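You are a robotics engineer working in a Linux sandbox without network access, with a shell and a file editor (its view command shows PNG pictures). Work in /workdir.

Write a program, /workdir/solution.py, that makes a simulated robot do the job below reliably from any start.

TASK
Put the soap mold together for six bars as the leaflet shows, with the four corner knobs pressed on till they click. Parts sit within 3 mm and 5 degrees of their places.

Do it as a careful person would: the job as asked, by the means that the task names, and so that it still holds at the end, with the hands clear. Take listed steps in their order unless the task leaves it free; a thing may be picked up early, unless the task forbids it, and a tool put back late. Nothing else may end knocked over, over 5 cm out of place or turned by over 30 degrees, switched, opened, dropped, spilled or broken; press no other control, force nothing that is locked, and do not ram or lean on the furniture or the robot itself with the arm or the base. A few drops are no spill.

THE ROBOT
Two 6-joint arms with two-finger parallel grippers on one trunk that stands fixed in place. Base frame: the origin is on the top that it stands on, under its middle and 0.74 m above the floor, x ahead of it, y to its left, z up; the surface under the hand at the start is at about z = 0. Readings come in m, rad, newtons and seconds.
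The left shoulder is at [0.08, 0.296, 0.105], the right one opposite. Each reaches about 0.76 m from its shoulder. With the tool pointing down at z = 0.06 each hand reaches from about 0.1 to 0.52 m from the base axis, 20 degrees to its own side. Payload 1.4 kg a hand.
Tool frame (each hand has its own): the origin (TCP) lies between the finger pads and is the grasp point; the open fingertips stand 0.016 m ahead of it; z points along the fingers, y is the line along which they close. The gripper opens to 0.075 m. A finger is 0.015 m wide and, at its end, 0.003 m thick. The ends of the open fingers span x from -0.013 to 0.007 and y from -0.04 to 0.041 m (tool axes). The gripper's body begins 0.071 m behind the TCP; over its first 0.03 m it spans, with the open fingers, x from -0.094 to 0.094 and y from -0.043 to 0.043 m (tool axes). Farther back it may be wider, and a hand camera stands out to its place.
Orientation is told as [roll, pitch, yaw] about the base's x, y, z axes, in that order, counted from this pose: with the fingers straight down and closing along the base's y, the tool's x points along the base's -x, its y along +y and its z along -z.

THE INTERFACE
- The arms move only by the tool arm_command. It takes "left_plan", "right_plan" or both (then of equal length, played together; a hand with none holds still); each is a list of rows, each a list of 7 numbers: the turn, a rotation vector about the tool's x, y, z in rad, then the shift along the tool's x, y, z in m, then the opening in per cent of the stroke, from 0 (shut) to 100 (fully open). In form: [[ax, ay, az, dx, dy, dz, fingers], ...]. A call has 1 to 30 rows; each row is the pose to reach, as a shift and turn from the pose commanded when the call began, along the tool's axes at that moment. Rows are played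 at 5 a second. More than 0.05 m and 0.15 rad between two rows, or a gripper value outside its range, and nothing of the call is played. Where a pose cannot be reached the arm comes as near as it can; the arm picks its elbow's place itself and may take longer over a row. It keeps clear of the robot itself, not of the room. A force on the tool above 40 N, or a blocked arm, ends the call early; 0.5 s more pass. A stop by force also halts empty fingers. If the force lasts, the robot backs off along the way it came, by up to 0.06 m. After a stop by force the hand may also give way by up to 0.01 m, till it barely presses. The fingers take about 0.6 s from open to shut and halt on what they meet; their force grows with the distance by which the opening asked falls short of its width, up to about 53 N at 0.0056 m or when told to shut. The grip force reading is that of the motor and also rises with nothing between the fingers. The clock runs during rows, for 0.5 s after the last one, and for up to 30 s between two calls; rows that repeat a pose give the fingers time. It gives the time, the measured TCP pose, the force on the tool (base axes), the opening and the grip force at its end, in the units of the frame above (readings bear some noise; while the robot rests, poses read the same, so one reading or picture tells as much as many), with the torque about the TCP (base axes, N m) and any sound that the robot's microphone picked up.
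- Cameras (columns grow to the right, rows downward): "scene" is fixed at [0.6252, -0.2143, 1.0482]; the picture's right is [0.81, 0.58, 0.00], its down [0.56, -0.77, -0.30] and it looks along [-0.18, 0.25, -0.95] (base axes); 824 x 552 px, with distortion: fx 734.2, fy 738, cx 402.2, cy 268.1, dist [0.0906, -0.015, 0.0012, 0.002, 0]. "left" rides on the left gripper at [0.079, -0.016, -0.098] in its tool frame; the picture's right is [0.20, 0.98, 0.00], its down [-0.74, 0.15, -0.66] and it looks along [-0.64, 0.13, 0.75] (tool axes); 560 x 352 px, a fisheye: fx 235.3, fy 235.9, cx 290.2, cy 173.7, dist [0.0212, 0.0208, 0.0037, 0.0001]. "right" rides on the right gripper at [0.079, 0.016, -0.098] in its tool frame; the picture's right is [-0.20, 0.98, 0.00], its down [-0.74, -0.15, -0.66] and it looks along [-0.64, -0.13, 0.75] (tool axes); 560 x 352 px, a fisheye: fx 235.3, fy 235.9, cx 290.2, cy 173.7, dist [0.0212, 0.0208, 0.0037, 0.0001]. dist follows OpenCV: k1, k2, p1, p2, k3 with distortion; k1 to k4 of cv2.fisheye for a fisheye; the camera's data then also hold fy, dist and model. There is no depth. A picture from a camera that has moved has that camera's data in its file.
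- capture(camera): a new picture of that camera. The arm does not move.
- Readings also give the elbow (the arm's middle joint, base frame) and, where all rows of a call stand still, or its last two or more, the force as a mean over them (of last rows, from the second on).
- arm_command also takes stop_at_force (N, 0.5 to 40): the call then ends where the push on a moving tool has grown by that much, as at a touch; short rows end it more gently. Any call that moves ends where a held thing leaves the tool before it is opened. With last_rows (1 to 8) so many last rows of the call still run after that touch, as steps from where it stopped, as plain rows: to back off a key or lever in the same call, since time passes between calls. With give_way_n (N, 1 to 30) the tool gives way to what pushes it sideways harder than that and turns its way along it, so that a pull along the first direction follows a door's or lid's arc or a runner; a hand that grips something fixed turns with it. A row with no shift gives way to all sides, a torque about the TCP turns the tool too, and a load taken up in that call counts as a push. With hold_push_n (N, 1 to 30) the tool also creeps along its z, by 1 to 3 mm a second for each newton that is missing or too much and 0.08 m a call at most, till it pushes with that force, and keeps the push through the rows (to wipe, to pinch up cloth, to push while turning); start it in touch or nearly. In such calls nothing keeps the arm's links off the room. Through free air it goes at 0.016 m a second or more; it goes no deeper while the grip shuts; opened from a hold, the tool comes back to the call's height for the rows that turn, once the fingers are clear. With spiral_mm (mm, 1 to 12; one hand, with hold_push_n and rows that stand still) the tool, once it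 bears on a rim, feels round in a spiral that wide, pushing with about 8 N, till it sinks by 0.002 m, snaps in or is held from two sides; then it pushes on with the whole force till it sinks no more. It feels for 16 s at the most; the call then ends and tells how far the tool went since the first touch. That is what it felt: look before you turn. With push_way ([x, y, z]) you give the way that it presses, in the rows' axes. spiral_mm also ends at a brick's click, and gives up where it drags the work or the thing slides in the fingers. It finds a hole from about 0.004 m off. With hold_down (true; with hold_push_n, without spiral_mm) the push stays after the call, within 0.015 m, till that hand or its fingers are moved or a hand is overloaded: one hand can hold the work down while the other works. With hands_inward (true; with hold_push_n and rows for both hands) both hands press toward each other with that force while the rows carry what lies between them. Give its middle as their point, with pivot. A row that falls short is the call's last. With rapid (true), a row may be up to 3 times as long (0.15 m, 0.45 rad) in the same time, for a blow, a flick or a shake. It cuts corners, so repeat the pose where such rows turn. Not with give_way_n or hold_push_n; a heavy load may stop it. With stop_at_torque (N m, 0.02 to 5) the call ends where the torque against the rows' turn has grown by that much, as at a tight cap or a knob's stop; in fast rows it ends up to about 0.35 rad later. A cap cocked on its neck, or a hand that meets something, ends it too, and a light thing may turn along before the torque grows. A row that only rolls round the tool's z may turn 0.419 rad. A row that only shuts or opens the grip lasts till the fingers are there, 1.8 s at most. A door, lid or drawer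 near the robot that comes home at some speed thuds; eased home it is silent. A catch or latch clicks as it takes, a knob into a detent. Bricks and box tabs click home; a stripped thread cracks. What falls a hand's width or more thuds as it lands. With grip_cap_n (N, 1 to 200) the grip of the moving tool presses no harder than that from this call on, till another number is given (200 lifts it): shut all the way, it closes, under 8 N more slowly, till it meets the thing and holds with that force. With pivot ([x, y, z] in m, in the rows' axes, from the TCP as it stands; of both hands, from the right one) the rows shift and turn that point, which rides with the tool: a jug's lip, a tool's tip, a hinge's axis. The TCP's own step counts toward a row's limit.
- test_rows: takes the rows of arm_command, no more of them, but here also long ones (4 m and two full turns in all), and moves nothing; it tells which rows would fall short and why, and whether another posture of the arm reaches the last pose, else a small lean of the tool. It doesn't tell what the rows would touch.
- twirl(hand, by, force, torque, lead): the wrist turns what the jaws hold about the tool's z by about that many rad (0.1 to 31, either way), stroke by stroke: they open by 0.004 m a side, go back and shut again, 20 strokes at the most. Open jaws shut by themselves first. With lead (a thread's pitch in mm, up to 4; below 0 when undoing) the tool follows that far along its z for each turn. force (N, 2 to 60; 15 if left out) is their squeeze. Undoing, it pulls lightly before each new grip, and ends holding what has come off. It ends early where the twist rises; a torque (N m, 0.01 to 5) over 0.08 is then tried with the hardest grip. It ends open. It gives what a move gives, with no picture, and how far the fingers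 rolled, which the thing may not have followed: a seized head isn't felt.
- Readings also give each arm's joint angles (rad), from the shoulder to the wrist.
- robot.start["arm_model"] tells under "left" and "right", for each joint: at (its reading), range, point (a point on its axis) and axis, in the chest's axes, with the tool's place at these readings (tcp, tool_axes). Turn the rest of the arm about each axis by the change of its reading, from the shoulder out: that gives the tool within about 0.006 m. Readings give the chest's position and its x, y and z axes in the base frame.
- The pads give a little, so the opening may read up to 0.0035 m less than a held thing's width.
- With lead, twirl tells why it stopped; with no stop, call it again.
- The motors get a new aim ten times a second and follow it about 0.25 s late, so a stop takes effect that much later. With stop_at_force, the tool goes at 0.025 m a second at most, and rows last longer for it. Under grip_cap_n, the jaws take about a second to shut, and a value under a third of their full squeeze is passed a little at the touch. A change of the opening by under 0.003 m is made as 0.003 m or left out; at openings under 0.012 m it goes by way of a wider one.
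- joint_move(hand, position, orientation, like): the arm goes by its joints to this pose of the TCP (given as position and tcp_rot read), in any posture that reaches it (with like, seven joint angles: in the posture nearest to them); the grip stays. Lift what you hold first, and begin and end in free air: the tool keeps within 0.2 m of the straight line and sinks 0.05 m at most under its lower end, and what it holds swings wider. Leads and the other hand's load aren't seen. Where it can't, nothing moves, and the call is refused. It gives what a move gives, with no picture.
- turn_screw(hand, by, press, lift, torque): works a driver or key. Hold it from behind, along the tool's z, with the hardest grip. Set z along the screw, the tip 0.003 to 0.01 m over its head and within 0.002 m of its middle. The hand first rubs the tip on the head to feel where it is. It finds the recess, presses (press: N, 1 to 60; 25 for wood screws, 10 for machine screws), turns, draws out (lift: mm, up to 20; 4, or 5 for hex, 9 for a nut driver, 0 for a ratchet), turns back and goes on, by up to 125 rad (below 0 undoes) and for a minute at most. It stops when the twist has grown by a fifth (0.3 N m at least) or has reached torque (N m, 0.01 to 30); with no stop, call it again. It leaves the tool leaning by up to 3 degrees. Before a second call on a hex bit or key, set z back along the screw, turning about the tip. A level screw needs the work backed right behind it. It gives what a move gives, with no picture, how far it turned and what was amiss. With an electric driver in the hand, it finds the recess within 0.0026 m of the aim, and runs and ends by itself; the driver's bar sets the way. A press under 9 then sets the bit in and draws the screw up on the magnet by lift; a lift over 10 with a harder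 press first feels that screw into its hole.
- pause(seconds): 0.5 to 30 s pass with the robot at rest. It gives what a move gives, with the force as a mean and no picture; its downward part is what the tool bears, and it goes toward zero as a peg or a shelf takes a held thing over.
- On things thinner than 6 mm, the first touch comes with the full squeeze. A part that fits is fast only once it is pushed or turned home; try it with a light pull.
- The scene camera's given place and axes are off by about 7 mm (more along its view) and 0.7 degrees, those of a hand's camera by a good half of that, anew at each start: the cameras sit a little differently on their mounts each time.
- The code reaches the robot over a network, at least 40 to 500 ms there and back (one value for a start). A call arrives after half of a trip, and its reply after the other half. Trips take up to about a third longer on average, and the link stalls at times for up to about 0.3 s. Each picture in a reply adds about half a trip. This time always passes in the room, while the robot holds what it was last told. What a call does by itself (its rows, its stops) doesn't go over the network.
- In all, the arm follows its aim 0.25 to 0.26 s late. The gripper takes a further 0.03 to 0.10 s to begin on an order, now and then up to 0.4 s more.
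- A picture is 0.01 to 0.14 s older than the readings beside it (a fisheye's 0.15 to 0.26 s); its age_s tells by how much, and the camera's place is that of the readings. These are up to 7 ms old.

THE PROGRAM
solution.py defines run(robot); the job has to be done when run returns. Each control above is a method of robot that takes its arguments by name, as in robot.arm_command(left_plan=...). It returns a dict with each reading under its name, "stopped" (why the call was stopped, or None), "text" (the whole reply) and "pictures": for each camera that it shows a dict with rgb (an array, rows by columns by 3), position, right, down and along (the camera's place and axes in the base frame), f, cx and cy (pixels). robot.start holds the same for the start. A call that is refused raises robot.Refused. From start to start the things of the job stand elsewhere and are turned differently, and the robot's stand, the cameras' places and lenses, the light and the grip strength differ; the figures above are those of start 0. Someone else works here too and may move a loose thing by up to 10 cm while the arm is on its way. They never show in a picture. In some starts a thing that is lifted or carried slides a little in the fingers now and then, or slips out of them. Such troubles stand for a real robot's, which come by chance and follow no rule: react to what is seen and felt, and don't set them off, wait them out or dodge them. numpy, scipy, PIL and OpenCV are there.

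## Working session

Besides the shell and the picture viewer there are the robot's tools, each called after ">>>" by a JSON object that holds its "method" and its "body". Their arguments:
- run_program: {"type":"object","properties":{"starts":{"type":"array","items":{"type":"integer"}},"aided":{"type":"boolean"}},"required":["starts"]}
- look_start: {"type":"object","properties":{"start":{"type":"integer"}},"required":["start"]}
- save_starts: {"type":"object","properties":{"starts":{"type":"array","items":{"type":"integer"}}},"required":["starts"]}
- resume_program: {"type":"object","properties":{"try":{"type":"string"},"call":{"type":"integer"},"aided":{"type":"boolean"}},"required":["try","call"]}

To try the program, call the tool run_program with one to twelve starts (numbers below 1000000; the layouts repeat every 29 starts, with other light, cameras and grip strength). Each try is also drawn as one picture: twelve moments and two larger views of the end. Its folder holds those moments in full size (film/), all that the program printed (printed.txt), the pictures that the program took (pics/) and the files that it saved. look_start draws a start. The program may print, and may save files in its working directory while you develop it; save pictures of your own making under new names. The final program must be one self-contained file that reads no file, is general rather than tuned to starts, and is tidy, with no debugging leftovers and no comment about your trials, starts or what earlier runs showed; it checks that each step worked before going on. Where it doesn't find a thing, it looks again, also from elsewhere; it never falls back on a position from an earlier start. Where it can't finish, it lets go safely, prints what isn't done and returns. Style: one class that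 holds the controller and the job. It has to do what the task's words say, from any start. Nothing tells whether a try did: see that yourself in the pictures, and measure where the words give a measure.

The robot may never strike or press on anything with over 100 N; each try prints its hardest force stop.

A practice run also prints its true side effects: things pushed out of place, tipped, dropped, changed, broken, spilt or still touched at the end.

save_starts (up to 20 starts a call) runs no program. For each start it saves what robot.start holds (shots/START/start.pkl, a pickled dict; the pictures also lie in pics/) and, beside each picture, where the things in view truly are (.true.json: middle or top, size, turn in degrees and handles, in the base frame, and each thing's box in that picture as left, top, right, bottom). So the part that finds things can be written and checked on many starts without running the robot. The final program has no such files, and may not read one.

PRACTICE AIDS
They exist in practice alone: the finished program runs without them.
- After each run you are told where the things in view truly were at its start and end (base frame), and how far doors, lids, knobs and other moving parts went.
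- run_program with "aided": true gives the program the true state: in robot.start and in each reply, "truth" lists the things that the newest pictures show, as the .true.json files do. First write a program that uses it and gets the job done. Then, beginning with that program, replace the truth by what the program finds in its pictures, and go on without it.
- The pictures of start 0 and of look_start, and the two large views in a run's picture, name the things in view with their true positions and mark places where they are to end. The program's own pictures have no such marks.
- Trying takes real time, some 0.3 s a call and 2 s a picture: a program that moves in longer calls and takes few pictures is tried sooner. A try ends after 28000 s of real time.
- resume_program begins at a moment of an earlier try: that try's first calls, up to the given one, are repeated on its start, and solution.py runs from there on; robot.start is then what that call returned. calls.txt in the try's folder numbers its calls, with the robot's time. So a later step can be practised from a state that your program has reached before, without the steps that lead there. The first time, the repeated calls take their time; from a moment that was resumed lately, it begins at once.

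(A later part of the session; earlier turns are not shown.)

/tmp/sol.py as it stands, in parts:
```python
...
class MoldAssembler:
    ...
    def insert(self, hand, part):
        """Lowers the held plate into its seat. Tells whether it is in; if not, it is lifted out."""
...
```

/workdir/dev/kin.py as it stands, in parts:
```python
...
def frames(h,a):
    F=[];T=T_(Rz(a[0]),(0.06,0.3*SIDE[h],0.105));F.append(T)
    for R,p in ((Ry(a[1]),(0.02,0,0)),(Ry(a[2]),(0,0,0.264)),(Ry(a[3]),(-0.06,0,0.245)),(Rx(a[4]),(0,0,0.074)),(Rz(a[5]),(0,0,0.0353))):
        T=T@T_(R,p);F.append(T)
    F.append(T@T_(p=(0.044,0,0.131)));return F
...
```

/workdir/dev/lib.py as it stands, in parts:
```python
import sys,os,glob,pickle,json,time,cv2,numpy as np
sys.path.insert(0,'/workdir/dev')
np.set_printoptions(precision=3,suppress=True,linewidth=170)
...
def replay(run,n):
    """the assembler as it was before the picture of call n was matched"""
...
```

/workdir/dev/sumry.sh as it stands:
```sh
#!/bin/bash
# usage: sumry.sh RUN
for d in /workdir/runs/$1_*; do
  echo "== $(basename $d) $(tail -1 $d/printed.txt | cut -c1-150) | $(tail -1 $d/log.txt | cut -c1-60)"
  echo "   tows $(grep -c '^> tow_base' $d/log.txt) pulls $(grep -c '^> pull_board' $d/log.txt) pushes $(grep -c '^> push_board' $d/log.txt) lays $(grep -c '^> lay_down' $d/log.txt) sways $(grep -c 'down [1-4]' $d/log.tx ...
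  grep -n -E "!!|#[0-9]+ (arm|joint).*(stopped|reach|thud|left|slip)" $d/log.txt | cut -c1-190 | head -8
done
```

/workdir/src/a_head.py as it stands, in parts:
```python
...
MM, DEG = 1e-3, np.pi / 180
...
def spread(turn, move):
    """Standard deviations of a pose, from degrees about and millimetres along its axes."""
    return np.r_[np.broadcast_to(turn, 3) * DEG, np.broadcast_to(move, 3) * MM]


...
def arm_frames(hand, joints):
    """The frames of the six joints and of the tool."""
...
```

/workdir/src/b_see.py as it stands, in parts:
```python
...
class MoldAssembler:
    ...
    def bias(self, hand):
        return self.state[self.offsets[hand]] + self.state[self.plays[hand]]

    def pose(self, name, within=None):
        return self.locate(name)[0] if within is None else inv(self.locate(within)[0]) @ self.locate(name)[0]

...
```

>>> {"method": "run_program", "body": {"starts": [455,439,464,465,466,467,469,470,471,472,473,474]}}

```text
start 455: the program ran to its end; ended at 840 s after 453 calls; force stops 0; side effects: none; picture: runs/040_start455/film.png
truly, at the start (base frame, m): soap mold base middle [0.514, 0.101, 0.042], turned -170.0 degrees; long mold wall middle [0.784, 0.028, 0.035], turned -8.0 degrees; short mold wall middle [0.141, 0.15, 0.035], turned 81.0 degrees; cross divider middle [0.244, 0.133, 0.045], turned 81.0 degrees; long mold wall middle [0.793, 0.097, 0.035], turned -8.0 degrees; short mold wall middle [0.192, 0.141, 0.035], turned 81.0 degrees; cross divider middle [0.295, 0.125, 0.045], turned 81.0 degrees; long divider middle [0.802, 0.166, 0.035], turned -8.0 degrees; corner knob middle [0.124, 0.063, 0.019], turned -138.0 degrees; corner knob middle [0.175, 0.033, 0.019], turned -9.0 degrees;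 corner knob middle [0.112, 0.209, 0.019], turned -82.0 degrees; corner knob middle [0.348, 0.079, 0.009], turned -71.0 degrees; soap mold leaflet middle [0.5, 0.343, 0.133], turned 0.0 degrees; parts board middle [0.205, 0.094, 0.012], turned -9.0 degrees; parts board middle [0.792, 0.092, 0.012], turned -8.0 degrees
truly, at the end (base frame, m): soap mold base middle [0.425, -0.184, 0.042], turned 113.0 degrees; long mold wall middle [0.477, -0.162, 0.047], turned -67.0 degrees; short mold wall middle [0.389, -0.102, 0.047], turned 24.0 degrees; cross divider middle [0.415, -0.158, 0.057], turned 24.0 degrees; long mold wall middle [0.374, -0.207, 0.047], turned -67.0 degrees; short mold wall middle [0.462, -0.266, 0.047], turned 23.0 degrees; cross divider middle [0.437, -0.211, 0.057], turned 24.0 degrees; long divider middle [0.426, -0.184, 0.047], turned -66.0 degrees; corner knob middle [0.338, -0.123, 0.081], turned -175.0 degrees; corner knob middle [0.441, -0.079, 0.081], turned -54.0 degrees; corner knob middle [0.513, -0.244, 0.081], turned -134.0 degrees; corner knob middle [0.41, -0.289, 0.081], turned -114.0 degrees; soap mold leaflet middle [0.5, 0.343, 0.133], turned 0.0 degrees; parts board middle [0.205, 0.094, 0.012], turned -9.0 degrees
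The mold is put together.

start 439: the program ran to its end; ended at 1114 s after 522 calls; force stops 0; side effects: none; picture: runs/040_start439/film.png
truly, at the start (base frame, m): soap mold base middle [0.539, 0.015, 0.042], turned -109.0 degrees; long mold wall middle [0.775, 0.028, 0.035], turned 0.0 degrees; short mold wall middle [0.153, 0.138, 0.035], turned 90.0 degrees; cross divider middle [0.257, 0.138, 0.045], turned 90.0 degrees; long mold wall middle [0.775, 0.098, 0.035], turned 0.0 degrees; short mold wall middle [0.205, 0.138, 0.035], turned 90.0 degrees; cross divider middle [0.309, 0.138, 0.045], turned 90.0 degrees; long divider middle [0.775, 0.168, 0.035], turned 0.0 degrees; corner knob middle [0.347, 0.076, 0.016], turned -94.0 degrees; corner knob middle [0.35, 0.172, 0.014], turned 63.0 degrees; corner knob middle [0.203, 0.035, 0.019], turned -15.0 degrees; corner knob middle [0.103, 0.157, 0.015], turned -118.0 degrees; soap mold leaflet middle [0.455, 0.338, 0.133], turned -2.0 degrees; parts board middle [0.225, 0.093, 0.012], turned 0.0 degrees; parts board middle [0.775, 0.093, 0.012], turned 0.0 degrees
truly, at the end (base frame, m): soap mold base middle [0.417, -0.203, 0.042], turned -27.0 degrees; long mold wall middle [0.391, -0.253, 0.047], turned -27.0 degrees; short mold wall middle [0.336, -0.161, 0.047], turned 63.0 degrees; cross divider middle [0.391, -0.189, 0.057], turned 63.0 degrees; long mold wall middle [0.442, -0.152, 0.047], turned -27.0 degrees; short mold wall middle [0.497, -0.244, 0.047], turned 63.0 degrees; cross divider middle [0.441, -0.216, 0.057], turned 63.0 degrees; long divider middle [0.416, -0.203, 0.047], turned -27.0 degrees; corner knob middle [0.362, -0.112, 0.081], turned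 -135.0 degrees; corner knob middle [0.522, -0.193, 0.081], turned -49.0 degrees; corner knob middle [0.311, -0.212, 0.081], turned -64.0 degrees; corner knob middle [0.472, -0.293, 0.081], turned 151.0 degrees; soap mold leaflet middle [0.455, 0.338, 0.133], turned -2.0 degrees; parts board middle [0.216, 0.089, 0.012], turned -4.0 degrees
The mold is put together.

start 464: the program ran to its end; ended at 840 s after 448 calls; force stops 0; side effects: none; picture: runs/040_start464/film.png
truly, at the start (base frame, m): soap mold base middle [0.538, -0.007, 0.042], turned -95.0 degrees; long mold wall middle [0.779, 0.03, 0.035], turned 2.0 degrees; short mold wall middle [0.157, 0.139, 0.035], turned 86.0 degrees; cross divider middle [0.26, 0.131, 0.045], turned 86.0 degrees; long mold wall middle [0.776, 0.1, 0.035], turned 2.0 degrees; short mold wall middle [0.208, 0.135, 0.035], turned 86.0 degrees; cross divider middle [0.312, 0.127, 0.045], turned 86.0 degrees; long divider middle [0.773, 0.17, 0.035], turned 2.0 degrees; corner knob middle [0.145, -0.006, 0.019], turned 118.0 degrees; corner knob middle [0.2, 0.025, 0.019], turned -4.0 degrees; corner knob middle [0.117, 0.109, 0.019], turned 144.0 degrees; corner knob middle [0.352, 0.142, 0.015], turned 154.0 degrees; soap mold leaflet middle [0.491, 0.348, 0.133], turned 0.0 degrees; parts board middle [0.225, 0.089, 0.012], turned -4.0 degrees; parts board middle [0.776, 0.095, 0.012], turned 2.0 degrees
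truly, at the end (base frame, m): soap mold base middle [0.42, -0.178, 0.042], turned -45.0 degrees; long mold wall middle [0.38, -0.217, 0.047], turned -45.0 degrees; short mold wall middle [0.357, -0.113, 0.047], turned 45.0 degrees; cross divider middle [0.4, -0.158, 0.057], turned 44.0 degrees; long mold wall middle [0.461, -0.139, 0.047], turned -45.0 degrees; short mold wall middle [0.484, -0.242, 0.047], turned 45.0 degrees; cross divider middle [0.441, -0.199, 0.057], turned 44.0 degrees; long divider middle [0.42, -0.178, 0.047], turned -45.0 degrees; corner knob middle [0.317, -0.153, 0.081], turned 79.0 degrees; corner knob middle [0.444, -0.281, 0.081], turned -79.0 degrees; corner knob middle [0.397, -0.074, 0.081], turned 49.0 degrees; corner knob middle [0.523, -0.203, 0.081], turned -51.0 degrees; soap mold leaflet middle [0.491, 0.348, 0.133], turned 0.0 degrees; parts board middle [0.221, 0.089, 0.012], turned -4.0 degrees
The mold is put together.

start 465: the program ran to its end; ended at 1169 s after 497 calls; force stops 0; side effects: none; picture: runs/040_start465/film.png
truly, at the start (base frame, m): soap mold base middle [0.506, 0.084, 0.042], turned -62.0 degrees; long mold wall middle [0.765, 0.02, 0.035], turned -3.0 degrees; short mold wall middle [0.153, 0.138, 0.035], turned 90.0 degrees; cross divider middle [0.257, 0.138, 0.045], turned 90.0 degrees; long mold wall middle [0.768, 0.09, 0.035], turned -3.0 degrees; short mold wall middle [0.205, 0.138, 0.035], turned 90.0 degrees; cross divider middle [0.309, 0.138, 0.045], turned 90.0 degrees; long divider middle [0.772, 0.16, 0.035], turned -3.0 degrees; corner knob middle [0.165, 0.222, 0.015], turned 2.0 degrees; corner knob middle [0.153, -0.011, 0.019], turned -68.0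 degrees; corner knob middle [0.337, 0.031, 0.019], turned -60.0 degrees; corner knob middle [0.191, 0.05, 0.019], turned -138.0 degrees; soap mold leaflet middle [0.47, 0.344, 0.133], turned 0.0 degrees; parts board middle [0.225, 0.093, 0.012], turned 0.0 degrees; parts board middle [0.768, 0.085, 0.012], turned -3.0 degrees
truly, at the end (base frame, m): soap mold base middle [0.422, -0.199, 0.042], turned -57.0 degrees; long mold wall middle [0.47, -0.169, 0.047], turned -57.0 degrees; short mold wall middle [0.373, -0.123, 0.047], turned 33.0 degrees; cross divider middle [0.406, -0.175, 0.057], turned 33.0 degrees; long mold wall middle [0.375, -0.23, 0.047], turned -57.0 degrees; short mold wall middle [0.471, -0.275, 0.047], turned 33.0 degrees; cross divider middle [0.438, -0.224, 0.057], turned 33.0 degrees; long divider middle [0.422, -0.199, 0.047], turned -57.0 degrees; corner knob middle [0.421, -0.093, 0.081], turned -153.0 degrees; corner knob middle [0.518, -0.244, 0.081], turned -129.0 degrees; corner knob middle [0.424, -0.305, 0.081], turned -130.0 degrees; corner knob middle [0.327, -0.153, 0.081], turned -173.0 degrees; soap mold leaflet middle [0.47, 0.344, 0.133], turned 0.0 degrees; parts board middle [0.222, 0.092, 0.012], turned -1.0 degrees
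The mold is put together.

start 466: the program ran to its end; ended at 775 s after 417 calls; force stops 0; side effects: none; picture: runs/040_start466/film.png
truly, at the start (base frame, m): soap mold base middle [0.32, 0.205, 0.042], turned -1.0 degrees; long mold wall middle [0.338, -0.102, 0.035], turned -91.0 degrees; short mold wall middle [0.438, 0.547, 0.035], turned 0.0 degrees; cross divider middle [0.438, 0.443, 0.045], turned 0.0 degrees; long mold wall middle [0.408, -0.103, 0.035], turned -91.0 degrees; short mold wall middle [0.438, 0.495, 0.035], turned 0.0 degrees; cross divider middle [0.438, 0.391, 0.045], turned 0.0 degrees; long divider middle [0.478, -0.105, 0.035], turned -91.0 degrees; corner knob middle [0.31, 0.58, 0.019], turned -180.0 degrees; corner knob middle [0.328, 0.495, 0.019], turned -90.0 degrees; corner knob middle [0.308, 0.372, 0.019], turned 5.0 degrees; corner knob middle [0.353, 0.352, 0.015], turned 112.0 degrees; teal washcloth middle [0.355, -0.28, 0.023], its own corners [[0.35, -0.289, 0.003], [0.463, -0.302, 0.005], [0.404, -0.333, 0.036], [0.226, -0.307, 0.003]], 26% lying open; parts board middle [0.403, -0.103, 0.012], turned -91.0 degrees; parts board middle [0.393, 0.475, 0.012], turned -90.0 degrees
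truly, at the end (base frame, m): soap mold base middle [0.393, 0.193, 0.042], turned 12.0 degrees; long mold wall middle [0.404, 0.138, 0.047], turned 12.0 degrees; short mold wall middle [0.304, 0.174, 0.047], turned -78.0 degrees; cross divider middle [0.364, 0.187, 0.057], turned -78.0 degrees; long mold wall middle [0.381, 0.248, 0.047], turned 12.0 degrees; short mold wall middle [0.481, 0.211, 0.047], turned -78.0 degrees; cross divider middle [0.421, 0.198, 0.057], turned -78.0 degrees; long divider middle [0.392, 0.193, 0.047], turned 11.0 degrees; corner knob middle [0.293, 0.23, 0.081], turned 114.0 degrees; corner knob middle [0.492, 0.157, 0.081], turned -150.0 degrees; corner knob middle [0.469, 0.266, 0.081], turned -10.0 degrees; corner knob middle [0.316, 0.12, 0.081], turned 119.0 degrees; teal washcloth middle [0.355, -0.28, 0.023], its own corners [[0.35, -0.289, 0.003], [0.463, -0.302, 0.005], [0.404, -0.333, 0.036], [0.226, -0.307, 0.003]], 26% lying open; parts board middle [0.393, 0.475, 0.012], turned -90.0 degrees; parts board middle [0.402, -0.103, 0.012], turned -91.0 degrees
The mold is put together.

start 467: the program ran to its end; ended at 949 s after 490 calls; force stops 0; side effects: none; picture: runs/040_start467/film.png
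truly, at the start (base frame, m): soap mold base middle [0.486, 0.03, 0.042], turned -173.0 degrees; long mold wall middle [0.78, 0.02, 0.035], turned 12.0 degrees; short mold wall middle [0.153, 0.138, 0.035], turned 90.0 degrees; cross divider middle [0.257, 0.138, 0.045], turned 90.0 degrees; long mold wall middle [0.765, 0.088, 0.035], turned 12.0 degrees; short mold wall middle [0.205, 0.138, 0.035], turned 90.0 degrees; cross divider middle [0.309, 0.138, 0.045], turned 90.0 degrees; long divider middle [0.751, 0.157, 0.035], turned 12.0 degrees; corner knob middle [0.094, 0.158, 0.009], turned 162.0 degrees; corner knob middle [0.101, 0.077, 0.014], turned -115.0 degrees; corner knob middle [0.122, 0.009, 0.019], turned -9.0 degrees; corner knob middle [0.309, 0.028, 0.019], turned 0.0 degrees; soap mold leaflet middle [0.521, 0.348, 0.133], turned 0.0 degrees; parts board middle [0.225, 0.093, 0.012], turned 0.0 degrees; parts board middle [0.766, 0.084, 0.012], turned 12.0 degrees
truly, at the end (base frame, m): soap mold base middle [0.44, -0.193, 0.042], turned 145.0 degrees; long mold wall middle [0.408, -0.239, 0.047], turned -35.0 degrees; short mold wall middle [0.366, -0.142, 0.047], turned 55.0 degrees; cross divider middle [0.415, -0.176, 0.057], turned 55.0 degrees; long mold wall middle [0.472, -0.146, 0.047], turned -34.0 degrees; short mold wall middle [0.515, -0.243, 0.047], turned 56.0 degrees; cross divider middle [0.464, -0.209, 0.057], turned 55.0 degrees; long divider middle [0.44, -0.193, 0.047], turned -34.0 degrees; corner knob middle [0.546, -0.197, 0.081], turned 161.0 degrees; corner knob middle [0.483, -0.29, 0.081], turned 147.0 degrees; corner knob middle [0.334, -0.188, 0.081], turned -65.0 degrees; corner knob middle [0.398, -0.095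, 0.081], turned -27.0 degrees; parts board middle [0.223, 0.093, 0.012], turned 0.0 degrees; soap mold leaflet middle [0.521, 0.348, 0.133], turned 0.0 degrees
The mold is put together.

start 469: the program ran to its end; ended at 797 s after 436 calls; force stops 0; side effects: none; picture: runs/040_start469/film.png
truly, at the start (base frame, m): soap mold base middle [0.5, 0.048, 0.042], turned -160.0 degrees; long mold wall middle [0.766, 0.026, 0.035], turned 2.0 degrees; short mold wall middle [0.128, 0.111, 0.035], turned 100.0 degrees; cross divider middle [0.23, 0.13, 0.045], turned 100.0 degrees; long mold wall middle [0.763, 0.096, 0.035], turned 2.0 degrees; short mold wall middle [0.179, 0.12, 0.035], turned 100.0 degrees; cross divider middle [0.281, 0.139, 0.045], turned 100.0 degrees; long divider middle [0.761, 0.166, 0.035], turned 2.0 degrees; corner knob middle [0.16, 0.035, 0.019], turned -56.0 degrees; corner knob middle [0.237, 0.033, 0.019], turned 63.0 degrees; corner knob middle [0.104, 0.048, 0.019], turned -55.0 degrees; corner knob middle [0.301, 0.031, 0.019], turned 10.0 degrees; soap mold leaflet middle [0.443, 0.349, 0.133], turned 1.0 degrees; parts board middle [0.207, 0.08, 0.012], turned 10.0 degrees
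truly, at the end (base frame, m): soap mold base middle [0.417, -0.184, 0.042], turned 126.0 degrees; long mold wall middle [0.463, -0.151, 0.047], turned -54.0 degrees; short mold wall middle [0.364, -0.11, 0.047], turned 36.0 degrees; cross divider middle [0.401, -0.161, 0.057], turned 36.0 degrees; long mold wall middle [0.372, -0.217, 0.047], turned -54.0 degrees; short mold wall middle [0.471, -0.256, 0.047], turned 36.0 degrees; cross divider middle [0.435, -0.208, 0.057], turned 36.0 degrees; long divider middle [0.418, -0.184, 0.047], turned -54.0 degrees; corner knob middle [0.424, -0.289, 0.081], turned -128.0 degrees; corner knob middle [0.41, -0.078, 0.081], turned 37.0 degrees; corner knob middle [0.319, -0.143, 0.081], turned -100.0 degrees; corner knob middle [0.515, -0.224, 0.081], turned -30.0 degrees; soap mold leaflet middle [0.443, 0.349, 0.133], turned 1.0 degrees; parts board middle [0.206, 0.08, 0.012], turned 10.0 degrees
The mold is put together.

start 470: the program ran to its end; ended at 1257 s after 560 calls; force stops 0; side effects: none; picture: runs/040_start470/film.png
truly, at the start (base frame, m): soap mold base middle [0.517, 0.041, 0.042], turned 123.0 degrees; long mold wall middle [0.781, 0.024, 0.035], turned -5.0 degrees; short mold wall middle [0.154, 0.134, 0.035], turned 93.0 degrees; cross divider middle [0.258, 0.141, 0.045], turned 93.0 degrees; long mold wall middle [0.787, 0.094, 0.035], turned -5.0 degrees; short mold wall middle [0.206, 0.138, 0.035], turned 93.0 degrees; cross divider middle [0.31, 0.144, 0.045], turned 93.0 degrees; long divider middle [0.793, 0.164, 0.035], turned -5.0 degrees; corner knob middle [0.195, 0.046, 0.019], turned -15.0 degrees; corner knob middle [0.109, 0.034, 0.015], turned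 91.0 degrees; corner knob middle [0.265, 0.031, 0.019], turned 3.0 degrees; corner knob middle [0.359, 0.214, 0.014], turned -83.0 degrees; soap mold leaflet middle [0.456, 0.349, 0.133], turned -1.0 degrees; parts board middle [0.229, 0.094, 0.012], turned 3.0 degrees; parts board middle [0.787, 0.089, 0.012], turned -5.0 degrees
truly, at the end (base frame, m): soap mold base middle [0.455, -0.17, 0.042], turned 119.0 degrees; long mold wall middle [0.504, -0.142, 0.047], turned -61.0 degrees; short mold wall middle [0.41, -0.091, 0.047], turned 29.0 degrees; cross divider middle [0.439, -0.144, 0.057], turned 29.0 degrees; long mold wall middle [0.405, -0.197, 0.047], turned -61.0 degrees; short mold wall middle [0.499, -0.249, 0.047], turned 29.0 degrees; cross divider middle [0.469, -0.195, 0.057], turned 29.0 degrees; long divider middle [0.454, -0.169, 0.047], turned -60.0 degrees; corner knob middle [0.362, -0.119, 0.081], turned -55.0 degrees; corner knob middle [0.45, -0.276, 0.081], turned -159.0 degrees; corner knob middle [0.548, -0.221, 0.081], turned -51.0 degrees; soap mold leaflet middle [0.456, 0.349, 0.133], turned -1.0 degrees; parts board middle [0.229, 0.094, 0.012], turned 3.0 degrees
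The mold is put together.

start 471: the program ran to its end; ended at 888 s after 456 calls; force stops 0; side effects: none; picture: runs/040_start471/film.png
truly, at the start (base frame, m): soap mold base middle [0.503, 0.014, 0.042], turned -4.0 degrees; long mold wall middle [0.78, 0.034, 0.035], turned 1.0 degrees; short mold wall middle [0.144, 0.133, 0.035], turned 89.0 degrees; cross divider middle [0.248, 0.131, 0.045], turned 89.0 degrees; long mold wall middle [0.779, 0.104, 0.035], turned 1.0 degrees; short mold wall middle [0.196, 0.132, 0.035], turned 89.0 degrees; cross divider middle [0.3, 0.129, 0.045], turned 89.0 degrees; long divider middle [0.779, 0.174, 0.035], turned 1.0 degrees; corner knob middle [0.105, 0.07, 0.019], turned 153.0 degrees; corner knob middle [0.217, 0.028, 0.019], turned -48.0 degrees; corner knob middle [0.121, 0.22, 0.014], turned 178.0 degrees; corner knob middle [0.35, 0.002, 0.009], turned 22.0 degrees; soap mold leaflet middle [0.487, 0.348, 0.133], turned 1.0 degrees; parts board middle [0.215, 0.086, 0.012], turned -1.0 degrees; parts board middle [0.78, 0.099, 0.012], turned 1.0 degrees
truly, at the end (base frame, m): soap mold base middle [0.421, -0.18, 0.042], turned -82.0 degrees; long mold wall middle [0.478, -0.172, 0.047], turned -82.0 degrees; short mold wall middle [0.434, -0.269, 0.047], turned 8.0 degrees; cross divider middle [0.426, -0.209, 0.057], turned 8.0 degrees; long mold wall middle [0.366, -0.188, 0.047], turned -82.0 degrees; short mold wall middle [0.409, -0.09, 0.047], turned 8.0 degrees; cross divider middle [0.419, -0.151, 0.057], turned 8.0 degrees; long divider middle [0.422, -0.18, 0.047], turned -82.0 degrees; corner knob middle [0.353, -0.099, 0.081], turned 107.0 degrees; corner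 knob middle [0.49, -0.261, 0.081], turned -102.0 degrees; corner knob middle [0.464, -0.083, 0.081], turned 11.0 degrees; corner knob middle [0.379, -0.277, 0.081], turned -4.0 degrees; soap mold leaflet middle [0.487, 0.348, 0.133], turned 1.0 degrees; parts board middle [0.215, 0.087, 0.012], turned -2.0 degrees
The mold is put together.

start 472: the program ran to its end; ended at 831 s after 452 calls; force stops 0; side effects: none; picture: runs/040_start472/film.png
truly, at the start (base frame, m): soap mold base middle [0.501, 0.086, 0.042], turned 145.0 degrees; long mold wall middle [0.773, 0.027, 0.035], turned 2.0 degrees; short mold wall middle [0.151, 0.151, 0.035], turned 86.0 degrees; cross divider middle [0.255, 0.143, 0.045], turned 86.0 degrees; long mold wall middle [0.771, 0.097, 0.035], turned 2.0 degrees; short mold wall middle [0.203, 0.147, 0.035], turned 86.0 degrees; cross divider middle [0.306, 0.139, 0.045], turned 86.0 degrees; long divider middle [0.769, 0.167, 0.035], turned 2.0 degrees; corner knob middle [0.111, 0.184, 0.019], turned -99.0 degrees; corner knob middle [0.111, 0.126, 0.019], turned 156.0 degrees; corner knob middle [0.199, 0.062, 0.019], turned -160.0 degrees; corner knob middle [0.124, 0.053, 0.019], turned 152.0 degrees; soap mold leaflet middle [0.521, 0.349, 0.133], turned 0.0 degrees; parts board middle [0.219, 0.101, 0.012], turned -4.0 degrees; parts board middle [0.771, 0.092, 0.012], turned 2.0 degrees
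truly, at the end (base frame, m): soap mold base middle [0.452, -0.162, 0.042], turned 132.0 degrees; long mold wall middle [0.411, -0.199, 0.047], turned -48.0 degrees; short mold wall middle [0.392, -0.094, 0.047], turned 42.0 degrees; cross divider middle [0.434, -0.14, 0.057], turned 42.0 degrees; long mold wall middle [0.494, -0.124, 0.047], turned -48.0 degrees; short mold wall middle [0.513, -0.229, 0.047], turned 42.0 degrees; cross divider middle [0.471, -0.183, 0.057], turned 42.0 degrees; long divider middle [0.452, -0.161, 0.047], turned -49.0 degrees; corner knob middle [0.554, -0.191, 0.081], turned 76.0 degrees; corner knob middle [0.434, -0.057, 0.081], turned 103.0 degrees; corner knob middle [0.471, -0.266, 0.081], turned 140.0 degrees; corner knob middle [0.351, -0.132, 0.081], turned 103.0 degrees; parts board middle [0.218, 0.101, 0.012], turned -4.0 degrees; soap mold leaflet middle [0.521, 0.349, 0.133], turned 0.0 degrees
The mold is put together.

start 473: the program ran to its end; ended at 1169 s after 529 calls; force stops 1, the hardest at 40 N; side effects: none; picture: runs/040_start473/film.png
truly, at the start (base frame, m): soap mold base middle [0.494, 0.001, 0.042], turned -112.0 degrees; long mold wall middle [0.766, 0.041, 0.035], turned 0.0 degrees; short mold wall middle [0.153, 0.138, 0.035], turned 90.0 degrees; cross divider middle [0.257, 0.138, 0.045], turned 90.0 degrees; long mold wall middle [0.766, 0.111, 0.035], turned 0.0 degrees; short mold wall middle [0.205, 0.138, 0.035], turned 90.0 degrees; cross divider middle [0.309, 0.138, 0.045], turned 90.0 degrees; long divider middle [0.765, 0.181, 0.035], turned 0.0 degrees; corner knob middle [0.126, -0.007, 0.019], turned -67.0 degrees; corner knob middle [0.093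, 0.047, 0.014], turned 84.0 degrees; corner knob middle [0.113, 0.143, 0.019], turned -32.0 degrees; corner knob middle [0.349, 0.154, 0.015], turned -1.0 degrees; soap mold leaflet middle [0.492, 0.344, 0.133], turned 1.0 degrees; parts board middle [0.225, 0.093, 0.012], turned 0.0 degrees; parts board middle [0.766, 0.106, 0.012], turned 0.0 degrees
truly, at the end (base frame, m): soap mold base middle [0.44, -0.16, 0.042], turned -61.0 degrees; long mold wall middle [0.49, -0.133, 0.047], turned -62.0 degrees; short mold wall middle [0.397, -0.081, 0.047], turned 29.0 degrees; cross divider middle [0.426, -0.136, 0.057], turned 29.0 degrees; long mold wall middle [0.391, -0.187, 0.047], turned -61.0 degrees; short mold wall middle [0.484, -0.24, 0.047], turned 29.0 degrees; cross divider middle [0.455, -0.186, 0.057], turned 29.0 degrees; long divider middle [0.441, -0.161, 0.047], turned -61.0 degrees; corner knob middle [0.348, -0.108, 0.081], turned -119.0 degrees; corner knob middle [0.434, -0.266, 0.081], turned -116.0 degrees; corner knob middle [0.447, -0.054, 0.081], turned -82.0 degrees; corner knob middle [0.533, -0.212, 0.081], turned -179.0 degrees; soap mold leaflet middle [0.492, 0.344, 0.133], turned 1.0 degrees; parts board middle [0.225, 0.093, 0.012], turned 0.0 degrees
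The mold is put together.

start 474: the program ran to its end; ended at 1048 s after 485 calls; force stops 0; side effects: none; picture: runs/040_start474/film.png
truly, at the start (base frame, m): soap mold base middle [0.506, -0.011, 0.042], turned 168.0 degrees; long mold wall middle [0.767, 0.018, 0.035], turned -3.0 degrees; short mold wall middle [0.153, 0.138, 0.035], turned 90.0 degrees; cross divider middle [0.257, 0.138, 0.045], turned 90.0 degrees; long mold wall middle [0.771, 0.088, 0.035], turned -3.0 degrees; short mold wall middle [0.205, 0.138, 0.035], turned 90.0 degrees; cross divider middle [0.309, 0.138, 0.045], turned 90.0 degrees; long divider middle [0.775, 0.158, 0.035], turned -3.0 degrees; corner knob middle [0.101, 0.002, 0.014], turned 13.0 degrees; corner knob middle [0.35, 0.184, 0.014], turned 43.0 degrees; corner knob middle [0.137, 0.22, 0.015], turned 87.0 degrees; corner knob middle [0.331, -0.011, 0.019], turned 58.0 degrees; soap mold leaflet middle [0.395, 0.349, 0.133], turned -1.0 degrees; parts board middle [0.225, 0.093, 0.012], turned 0.0 degrees; parts board middle [0.771, 0.083, 0.012], turned -3.0 degrees
truly, at the end (base frame, m): soap mold base middle [0.457, -0.163, 0.042], turned 111.0 degrees; long mold wall middle [0.509, -0.143, 0.047], turned -69.0 degrees; short mold wall middle [0.424, -0.078, 0.047], turned 21.0 degrees; cross divider middle [0.446, -0.136, 0.057], turned 21.0 degrees; long mold wall middle [0.404, -0.183, 0.047], turned -69.0 degrees; short mold wall middle [0.49, -0.247, 0.047], turned 21.0 degrees; cross divider middle [0.468, -0.191, 0.057], turned 21.0 degrees; long divider middle [0.457, -0.163, 0.047], turned -69.0 degrees; corner knob middle [0.437, -0.267, 0.081], turned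 -83.0 degrees; corner knob middle [0.476, -0.058, 0.081], turned 4.0 degrees; corner knob middle [0.542, -0.226, 0.081], turned -120.0 degrees; corner knob middle [0.372, -0.099, 0.081], turned 42.0 degrees; soap mold leaflet middle [0.395, 0.349, 0.133], turned -1.0 degrees; parts board middle [0.224, 0.093, 0.012], turned 0.0 degrees
The mold is put together.
```

```bash
cd /workdir; cp -r src /tmp/src_040; dev/sumry.sh 040 2>&1 | cut -c1-250 | head -120
```

```text
== 040_start439 The mold is put together. | rss 362 calls 522 clock 1113.2 cpu 117.147738928
   tows 2 pulls 1 pushes 1 lays 3 sways 7 press 16 16 20 24  ends -0.2 0.2 -0.3 -0.3 -0.3 0.9 0.4 0.4 0.4  0.2 
297:!! mishap the knob 2 is not where it was expected
== 040_start455 The mold is put together. | rss 337 calls 453 clock 839.4 cpu 98.928046683
   tows 2 pulls 1 pushes 1 lays 1 sways 7 press 20 16 16 16  ends 0.4  -0.2 0.5  0.9 0.5 0.5 -0.3 0.2 -0.2 
== 040_start464 The mold is put together. | rss 334 calls 448 clock 839.9 cpu 92.195798744
   tows 1 pulls 1 pushes 1 lays 1 sways 5 press 20 24 16 16  ends  0.5 -0.3 -0.7 -0.2 0.8 0.7 0.7 -0.3 -0.3 -0.3 
== 040_start465 The mold is put together. | rss 415 calls 497 clock 1168.6 cpu 115.578929356
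   tows 1 pulls 1 pushes 1 lays 1 sways 8 press 16 24 24 20  ends 0.5 0.9 -0.1 -0.3 -0.2 0.4 0.3  -0.2 -0.2 -0.1 
== 040_start466 The mold is put together. | rss 396 calls 417 clock 775.0 cpu 88.199693724
   tows 2 pulls 0 pushes 0 lays 1 sways 5 press 16 16 20 24  ends 0.8 0.1 0.2 -0.3 0.1 0.5  -0.1 0.4 -0.2 -0.7 
13:!! mishap the base is not where it was expected
== 040_start467 The mold is put together. | rss 422 calls 490 clock 948.5 cpu 110.522343553
   tows 3 pulls 1 pushes 1 lays 2 sways 10 press 20 16 16 20  ends -0.3 1.3 -0.3 -0.2 0.1 0.4 0.5 0.7 0.2 0.2 0.2 
25:!! mishap the base is not where it was expected
== 040_start469 The mold is put together. | rss 323 calls 436 clock 796.5 cpu 95.128995128
   tows 2 pulls 1 pushes 1 lays 0 sways 6 press 20 16 16 16  ends 1.7 -0.7 -0.4 0.1 -0.6 0.6 0.6 0.5  0.4 0.3 
== 040_start470 The mold is put together. | rss 423 calls 560 clock 1256.0 cpu 147.065479438
   tows 2 pulls 2 pushes 1 lays 2 sways 6 press 16 20 20 24  ends 0.1 0.1 -0.3 -0.4 -0.4 0.2 0.6 0.5 0.4 0.3  
14:!! mishap the base is not where it was expected
42:!! mishap the left hand does not get at the long divider 2
448:!! mishap the knob 3 is not where it was expected
== 040_start471 The mold is put together. | rss 365 calls 456 clock 887.7 cpu 101.570482132
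   tows 2 pulls 1 pushes 1 lays 1 sways 7 press 16 16 20 20  ends 0.1 -0.1 -0.6 -0.3 0.5 0.6   0.6 -0.2 0.4 
== 040_start472 The mold is put together. | rss 328 calls 452 clock 830.7 cpu 96.51080951
   tows 1 pulls 1 pushes 2 lays 1 sways 7 press 16 24 24 20  ends  0.5 -0.1 -0.6 -0.2 1.4 0.5 1.1 0.4 0.8 0.3 
== 040_start473 The mold is put together. | rss 367 calls 529 clock 1168.3 cpu 115.33954755
   tows 1 pulls 1 pushes 4 lays 4 sways 6 press 16 20 16 20  ends  0.2 -0.7 -0.6 0.9 0.7 0.7 0.5 0.2 0.6  
256:   #287 arm_command stopped in row 15 (left hand): the force on the tool passed its limit at 40 N (the readings are from after the stop); the commanded pose is now the measured one []
257:!! mishap the left arm was stopped: stopped in row 15 (left hand): the force on the tool passed its limit at 40 N (the readings are from after the stop); the commanded pose is now the me
== 040_start474 The mold is put together. | rss 419 calls 485 clock 1047.3 cpu 105.828067992
   tows 1 pulls 1 pushes 1 lays 3 sways 7 press 16 24 24 24  ends 0.2 -0.9 -0.8 -0.1  0.4 0.5 0.4 0.1 0.5  
```

```bash
cd /workdir; sed -n 236,300p runs/040_start473/log.txt | cut -c1-200; awk '$1>=278 && $1<=292' runs/040_start473/trace.txt; for s in 466 467 470; do echo == $s; grep -E "at base|^!!|tow plan" runs/040_start$s/log.txt | head -7 | cut -c1-160; done
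```

```text
  #268 t=567 right camera: cross_divider_3=0.79/78
  #268 t=567 right camera: base=0.84/335 long_wall_0=0.79/78 long_wall_1=0.88/204 long_divider_2=0.90/149 short_wall_0=0.91/51 short_wall_1=0.87/44 cross_divider_2=0.93/91
   aligned [-0.1 -0.2 -0.   0.3  0.3 54.6]
   down 0 [-0.1  0.1  0.   0.1 -0.4 45.9]
   down 0 [-0.1  0.2  0.1 -0.  -0.2 36.4]
   down 0 [-0.1  0.2  0.1 -0.6 -0.3 26.7]
   down 0 [-0.1  0.1  0.1 -0.2 -0.8 17.3]
   down 0 [-0.2  0.1  0.1  0.5 -0.3  7.7]
   down 0 [-0.3 -0.1  0.   1.5 -1.   0.6]
  #280 t=588 right camera: cross_divider_3=0.88/84 base=0.82/372 long_wall_0=0.74/58 long_wall_1=0.88/219 long_divider_2=0.91/147 short_wall_0=0.92/52 short_wall_1=0.86/42 cross_divider_2=0.94/89
   end cross divider 3 [ 0.   0.3  0.1 -0.  -0.9  0.7]
> survey #280 t=588 []
  #282 t=594 scene: base=0.90/310 long_wall_0=0.83/93 long_wall_1=0.76/94 long_divider_2=0.95/96 short_wall_0=0.94/48 short_wall_1=0.95/51 cross_divider_2=0.84/64 cross_divider_3=0.94/67
  #282 t=594 scene: long_board=0.82/358
  #282 t=594 scene: short_board=0.85/398
  #282 t=594 scene: leaflet=1.00/135
   at base [ 0.448 -0.162] 118 | long board [0.625 0.099] 3 | short board [0.233 0.094] -0 knobs 4
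> push_board #282 t=594 ['left']
   push left [14.913 44.913] 0.26692385849647593 to [0.769 0.105] 3 home [0.769 0.109] 0
  #284 t=602 left camera: long_board=0.70/341
   #287 arm_command stopped in row 15 (left hand): the force on the tool passed its limit at 40 N (the readings are from after the stop); the commanded pose is now the measured one []
!! mishap the left arm was stopped: stopped in row 15 (left hand): the force on the tool passed its limit at 40 N (the readings are from after the stop); the commanded pose is now the measured one
    ~~~~~~~~~~~^^^^^^^^^^^^^^^^^^^^^^^^^^^^^^^^^^^^^^^^^^^^^^^^^^^^^^^^^^    ~~~~~~~~~^^^^^^^^^^^^^^^^^^^^^^^^^^^^^^^^^^^^^^^^^
> withdraw #289 t=611 ['left']
> withdraw #298 t=624 ['right']
> survey #298 t=624 []
  #301 t=631 scene: base=0.89/310 long_wall_0=0.83/93 long_wall_1=0.75/93 long_divider_2=0.95/96 short_wall_0=0.94/48 short_wall_1=0.95/51 cross_divider_2=0.85/64 cross_divider_3=0.95/68
  #301 t=631 scene: long_board=0.78/363
  #301 t=631 scene: short_board=0.86/398
  #301 t=631 scene: leaflet=1.00/135
   at base [ 0.448 -0.162] 118 | long board [0.715 0.096] -1 | short board [0.233 0.094] -0 knobs 4
> push_board #301 t=631 ['left']
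   push left [29.991 44.991] 0.2091915470576214 to [0.77  0.099] 3 home [0.769 0.109] 0
  #303 t=641 left camera: long_board=0.74/347
> survey #308 t=653 []
  #311 t=661 scene: base=0.90/310 long_wall_0=0.83/93 long_wall_1=0.77/93 long_divider_2=0.95/97 short_wall_0=0.94/48 short_wall_1=0.95/51 cross_divider_2=0.86/65 cross_divider_3=0.95/70
  #311 t=661 scene: long_board=0.78/363
  #311 t=661 scene: short_board=0.86/398
  #311 t=661 scene: leaflet=1.00/135
   at base [ 0.448 -0.162] 118 | long board [0.718 0.096] -1 | short board [0.233 0.094] -0 knobs 4
> push_board #311 t=661 ['left']
   push left [29.973 44.974] 0.19722122374497006 to [0.77  0.099] 3 home [0.769 0.109] 0
  #314 t=672 left camera: long_board=0.74/348
> survey #319 t=684 []
  #322 t=692 scene: base=0.90/310 long_wall_0=0.82/93 long_wall_1=0.77/93 long_divider_2=0.95/97 short_wall_0=0.94/49 short_wall_1=0.95/51 cross_divider_2=0.86/65 cross_divider_3=0.95/70
  #322 t=692 scene: long_board=0.78/363
  #322 t=692 scene: short_board=0.86/398
  #322 t=692 scene: leaflet=1.00/135
   at base [ 0.448 -0.162] 118 | long board [0.721 0.096] -1 | short board [0.233 0.094] -0 knobs 4
> push_board #322 t=692 ['left']
   push left [34.959 44.96 ] 0.2217930217789795 to [0.77  0.098] 3 home [0.769 0.109] 0
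  #324 t=700 left camera: long_board=0.73/351
> survey #329 t=711 []
  #332 t=720 scene: base=0.89/310 long_wall_0=0.83/93 long_wall_1=0.77/93 long_divider_2=0.95/97 short_wall_0=0.94/49 short_wall_1=0.95/51 cross_divider_2=0.86/65 cross_divider_3=0.95/70
  #332 t=720 scene: long_board=0.80/362
  #332 t=720 scene: short_board=0.86/398
  #332 t=720 scene: leaflet=1.00/135
   at base [ 0.448 -0.162] 118 | long board [0.784 0.098] 3 | short board [0.233 0.094] -0 knobs 4
> fit_knob #332 t=720 []
> inspect #332 t=720 ['knob 3']
  #334 t=728 right camera: base=0.75/210 short_wall_0=0.91/34 long_board=0.84/145 short_board=0.75/294
     rests 0/18:30 88/25:-1 88/25:3 88/25:16 88/25:14 88/25:0 88/25:-2
  #334 t=728 right camera: knob_3=0.85/125
     black 0.31
     face 0.9 43.6604 [-0.27 -0.59  0.76]
278 585.7 right [0.431, -0.2008, 0.0595] [-0.007, -0.606, 0.541] [-0.4, 0.4, -0.1] 0.0204
279 587.8 right [0.4309, -0.2004, 0.1065] [-0.005, -0.602, 0.543] [0.0, 0.3, -0.6] 0.0204
281 594.2 right [0.256, -0.2982, 0.3597] [-0.003, -0.939, 0.017] [-0.1, -0.6, -1.8] 0.0204
283 602.5 left [0.4815, 0.1033, 0.0583] [0.019, -0.187, 0.071] [-2.1, 1.1, -0.5] 0.0747
285 605.2 left [0.4842, 0.0992, 0.0306] [0.019, -0.197, 0.063] [0.2, 0.3, 0.5] 0.0747
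286 606.7 left [0.4831, 0.0995, 0.0157] [0.024, -0.193, 0.058] [0.0, 0.5, 1.1] 0.0747
287 610.6 left [0.5714, 0.0997, 0.0111] [0.05, -0.541, -0.028] [8.0, -3.9, 0.7] 0.0747
290 613.1 left [0.5717, 0.0988, 0.0101] [0.051, -0.546, -0.026] [1.3, -1.0, 1.4] 0.0747
292 616.0 left [0.5728, 0.0977, 0.0521] [0.049, -0.548, -0.026] [0.3, 0.2, -0.2] 0.0747
== 466
   at base [0.322 0.203] 178 | long board [ 0.402 -0.108] -92 | short board [0.4   0.473] -91 knobs 4
!! mishap the base is not where it was expected
   at base [0.411 0.172] 178 | long board [ 0.402 -0.108] -92 | short board [0.4   0.473] -91 knobs 4
   tow plan [0.373 0.18 ] -170 from [0.406 0.173] 178
   at base [0.39 0.19] -169 | long board [ 0.396 -0.107] -92 | short board [0.394 0.474] -91 knobs 4
   at base [0.386 0.191] -169 | long board [ 0.392 -0.107] -92 | short board [0.39  0.474] -91 knobs 4
   at base [0.384 0.192] -169 | long board [ 0.39  -0.106] -92 | short board [0.389 0.475] -91 knobs 4
== 467
   at base [0.479 0.022] 7 | long board [0.759 0.078] 12 | short board [0.217 0.084] 0 knobs 4
   tow plan [ 0.463 -0.187] -23 from [0.479 0.023] 7
   at base [ 0.441 -0.218] -2 | long board [0.759 0.08 ] 12 | short board [0.216 0.087] -0 knobs 4
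!! mishap the base is not where it was expected
   at base [ 0.515 -0.247] 7 | long board [0.759 0.08 ] 12 | short board [0.216 0.087] -0 knobs 4
   tow plan [ 0.412 -0.184] -30 from [ 0.513 -0.245] 7
   at base [ 0.432 -0.196] -35 | long board [0.76 0.08] 12 | short board [0.216 0.092] -1 knobs 4
== 470
   at base [0.521 0.047] 124 | long board [0.79  0.097] -4 | short board [0.233 0.096] 4 knobs 4
!! mishap the base is not where it was expected
   at base [ 0.502 -0.026] 120 | long board [0.79  0.097] -4 | short board [0.233 0.096] 4 knobs 4
   tow plan [ 0.467 -0.178] 112 from [ 0.502 -0.026] 120
   at base [ 0.459 -0.166] 120 | long board [0.791 0.097] -4 | short board [0.234 0.096] 4 knobs 4
!! mishap the left hand does not get at the long divider 2
   at base [ 0.455 -0.165] 121 | long board [0.786 0.118] -7 | short board [0.226 0.093] 5 knobs 4
```

View /workdir/runs/040_start470/film.png

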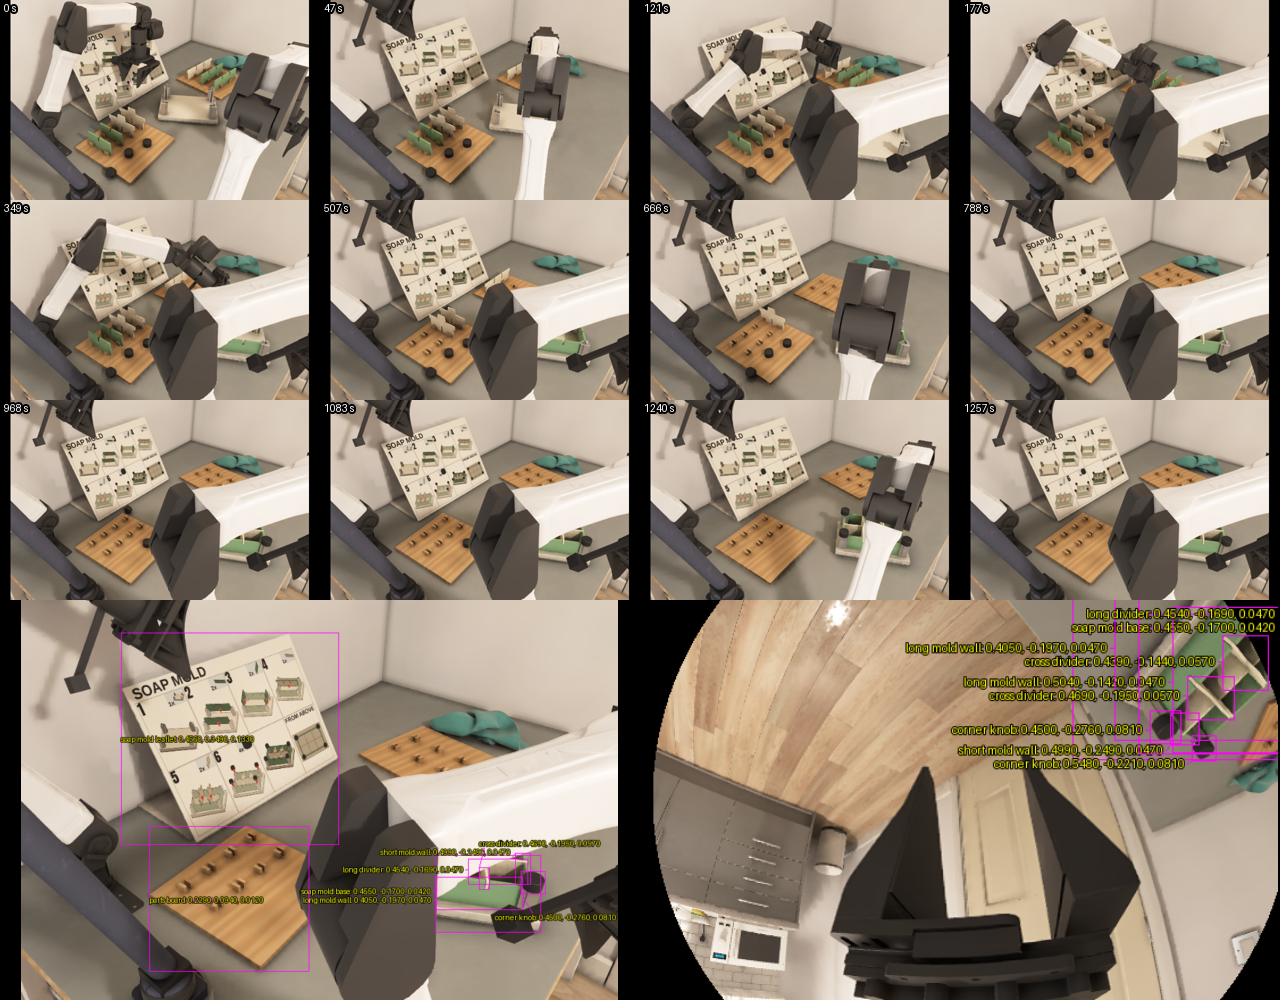

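```bash
cd /workdir; awk '$1>=300 && $1<=331' runs/040_start473/trace.txt; cat > /tmp/q3.py <<'EOF'
import sys; sys.path.insert(0,'/workdir/dev')
from lib import *
for n in (280,284,301,303,311,314,324,332):
    m,pic,names=replay('040_start473',n)
    print(n,pic.camera,(m.bias('left')/DEG).round(1),(m.pose('left')[:3,3]-arm_frames('left',m.joints['left'])[6,:3,3]).round(4),(m.state[m.frames['left camera'].slot]/spread(1,1)).round(1), m.pose('long board')[:3,3])
EOF
cd dev; python3 /tmp/q3.py; python3 - <<'EOF'
import cv2,numpy as np,glob
d='/workdir/runs/040_start473/'
fs=['o284.jpg','o303.jpg']+[f.split('/')[-1] for f in sorted(glob.glob(d+'m2*'))]
print(fs)
ims=[cv2.resize(cv2.imread(d+f),(900,566)) for f in fs]
cv2.imwrite('/tmp/v.jpg',np.vstack([np.hstack(ims[:2]),np.hstack(ims[2:4])]))
EOF
```

```text
300 631.3 left [0.2529, 0.2593, 0.36] [-0.005, -0.942, -0.203] [1.0, -0.3, 0.8] 0.0747
302 641.2 left [0.5675, 0.0975, 0.053] [0.012, -0.457, 0.007] [-2.2, 0.5, -0.1] 0.0747
304 644.0 left [0.5658, 0.098, 0.0206] [0.019, -0.441, 0.002] [2.0, -0.5, -0.6] 0.0747
305 645.3 left [0.5671, 0.0991, 0.0119] [0.023, -0.456, 0.007] [3.7, -1.8, -0.7] 0.0747
306 648.8 left [0.6448, 0.089, 0.0177] [0.005, -0.749, 0.08] [-12.6, 4.4, -0.9] 0.0747
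307 650.9 left [0.6375, 0.0888, 0.0382] [0.002, -0.756, 0.079] [8.0, -3.8, -0.2] 0.0747
308 653.0 left [0.6378, 0.0869, 0.0958] [-0.012, -0.775, 0.089] [-2.8, 1.8, -1.3] 0.0747
309 659.9 left [0.2524, 0.2599, 0.3602] [-0.003, -0.948, -0.201] [0.2, -1.2, 2.1] 0.0747
310 660.9 left [0.2524, 0.2599, 0.3601] [-0.003, -0.948, -0.201] [-0.2, -0.4, 1.3] 0.0747
312 670.1 left [0.5395, 0.1084, 0.0726] [0.014, -0.459, 0.007] [-4.1, 1.4, -1.0] 0.0747
313 672.2 left [0.5694, 0.0978, 0.0564] [0.016, -0.464, 0.008] [-3.2, 1.1, -0.9] 0.0747
315 674.9 left [0.5679, 0.0989, 0.0199] [0.024, -0.445, 0.003] [2.3, -0.5, -1.0] 0.0747
316 676.2 left [0.5685, 0.0987, 0.0129] [0.021, -0.459, 0.0] [3.7, -1.3, -0.1] 0.0747
317 679.7 left [0.6421, 0.0877, 0.0184] [0.003, -0.736, 0.075] [-2.6, 0.5, 1.4] 0.0747
318 681.7 left [0.6347, 0.0871, 0.0395] [0.002, -0.74, 0.071] [1.0, 0.2, 0.5] 0.0747
319 683.8 left [0.6335, 0.0862, 0.0953] [-0.009, -0.756, 0.079] [-2.7, 2.2, -0.5] 0.0747
320 690.7 left [0.2528, 0.2597, 0.3587] [0.001, -0.939, -0.206] [0.1, -0.3, -0.4] 0.0747
321 691.8 left [0.2528, 0.2597, 0.3588] [0.001, -0.939, -0.206] [0.7, -0.3, -0.4] 0.0747
323 700.0 left [0.5694, 0.1004, 0.0549] [0.021, -0.541, -0.009] [-1.0, 0.8, 0.5] 0.0747
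325 703.0 left [0.5751, 0.0979, 0.0229] [0.018, -0.548, -0.005] [-8.2, 3.8, -1.1] 0.0747
326 704.5 left [0.5751, 0.0972, 0.0087] [0.011, -0.545, -0.007] [-9.5, 4.3, -1.3] 0.0747
327 707.6 left [0.642, 0.0912, 0.0093] [0.018, -0.707, 0.056] [-6.0, 2.1, 1.3] 0.0747
328 709.4 left [0.6344, 0.0923, 0.0212] [0.024, -0.693, 0.049] [0.3, -1.3, -0.6] 0.0747
329 711.3 left [0.6344, 0.0923, 0.0719] [0.021, -0.703, 0.054] [0.7, -1.0, 0.7] 0.0747
330 718.3 left [0.253, 0.2595, 0.3597] [-0.007, -0.944, -0.201] [-0.3, -1.8, -1.4] 0.0747
331 719.6 left [0.253, 0.2596, 0.3598] [-0.007, -0.944, -0.201] [0.6, -0.7, -0.2] 0.0747
280 right camera [-1.1 -1.9  2.5 -5.  -1.   1.2] [ 0.008 -0.002  0.007] [ 0.3 -0.2 -0.1 -3.8 -1.8  3.6] [ 0.625  0.099 -0.001]
284 left camera [-0.8 -1.9  2.6 -4.9 -0.8  1.1] [ 0.009 -0.008  0.004] [ 0.3 -0.2 -0.1 -3.8 -1.8  3.6] [ 0.625  0.099 -0.001]
301 scene [-0.7 -1.9  2.5 -4.8 -0.7  1. ] [ 0.007 -0.001  0.006] [ 0.3 -0.2 -0.1 -3.8 -1.7  3.6] [ 0.625  0.098 -0.001]
303 left camera [-0.7 -1.8  2.5 -4.8 -0.7  1.1] [ 0.009 -0.009  0.009] [ 0.3 -0.2 -0.1 -3.8 -1.7  3.6] [ 0.715  0.096 -0.   ]
311 scene [-0.4 -1.6  2.6 -5.  -0.3  1.1] [ 0.009 -0.002  0.006] [ 0.3 -0.2 -0.1 -3.8 -1.7  3.6] [ 0.77   0.099 -0.   ]
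314 left camera [-0.4 -1.6  2.5 -5.  -0.3  1.1] [ 0.011 -0.007  0.007] [ 0.3 -0.2 -0.1 -3.8 -1.7  3.6] [ 0.718  0.096 -0.   ]
324 left camera [-0.5 -1.7  2.5 -5.  -0.4  1.2] [ 0.009 -0.007  0.008] [ 0.3 -0.2 -0.1 -3.8 -1.7  3.6] [ 0.721  0.096 -0.   ]
332 scene [-0.5 -2.   2.8 -4.7 -0.5  1. ] [ 0.006 -0.     0.005] [ 0.3 -0.2 -0.1 -3.8 -1.7  3.6] [ 0.77   0.098 -0.   ]
['o284.jpg', 'o303.jpg', 'm288_scene.jpg', 'm289_left.jpg']
```

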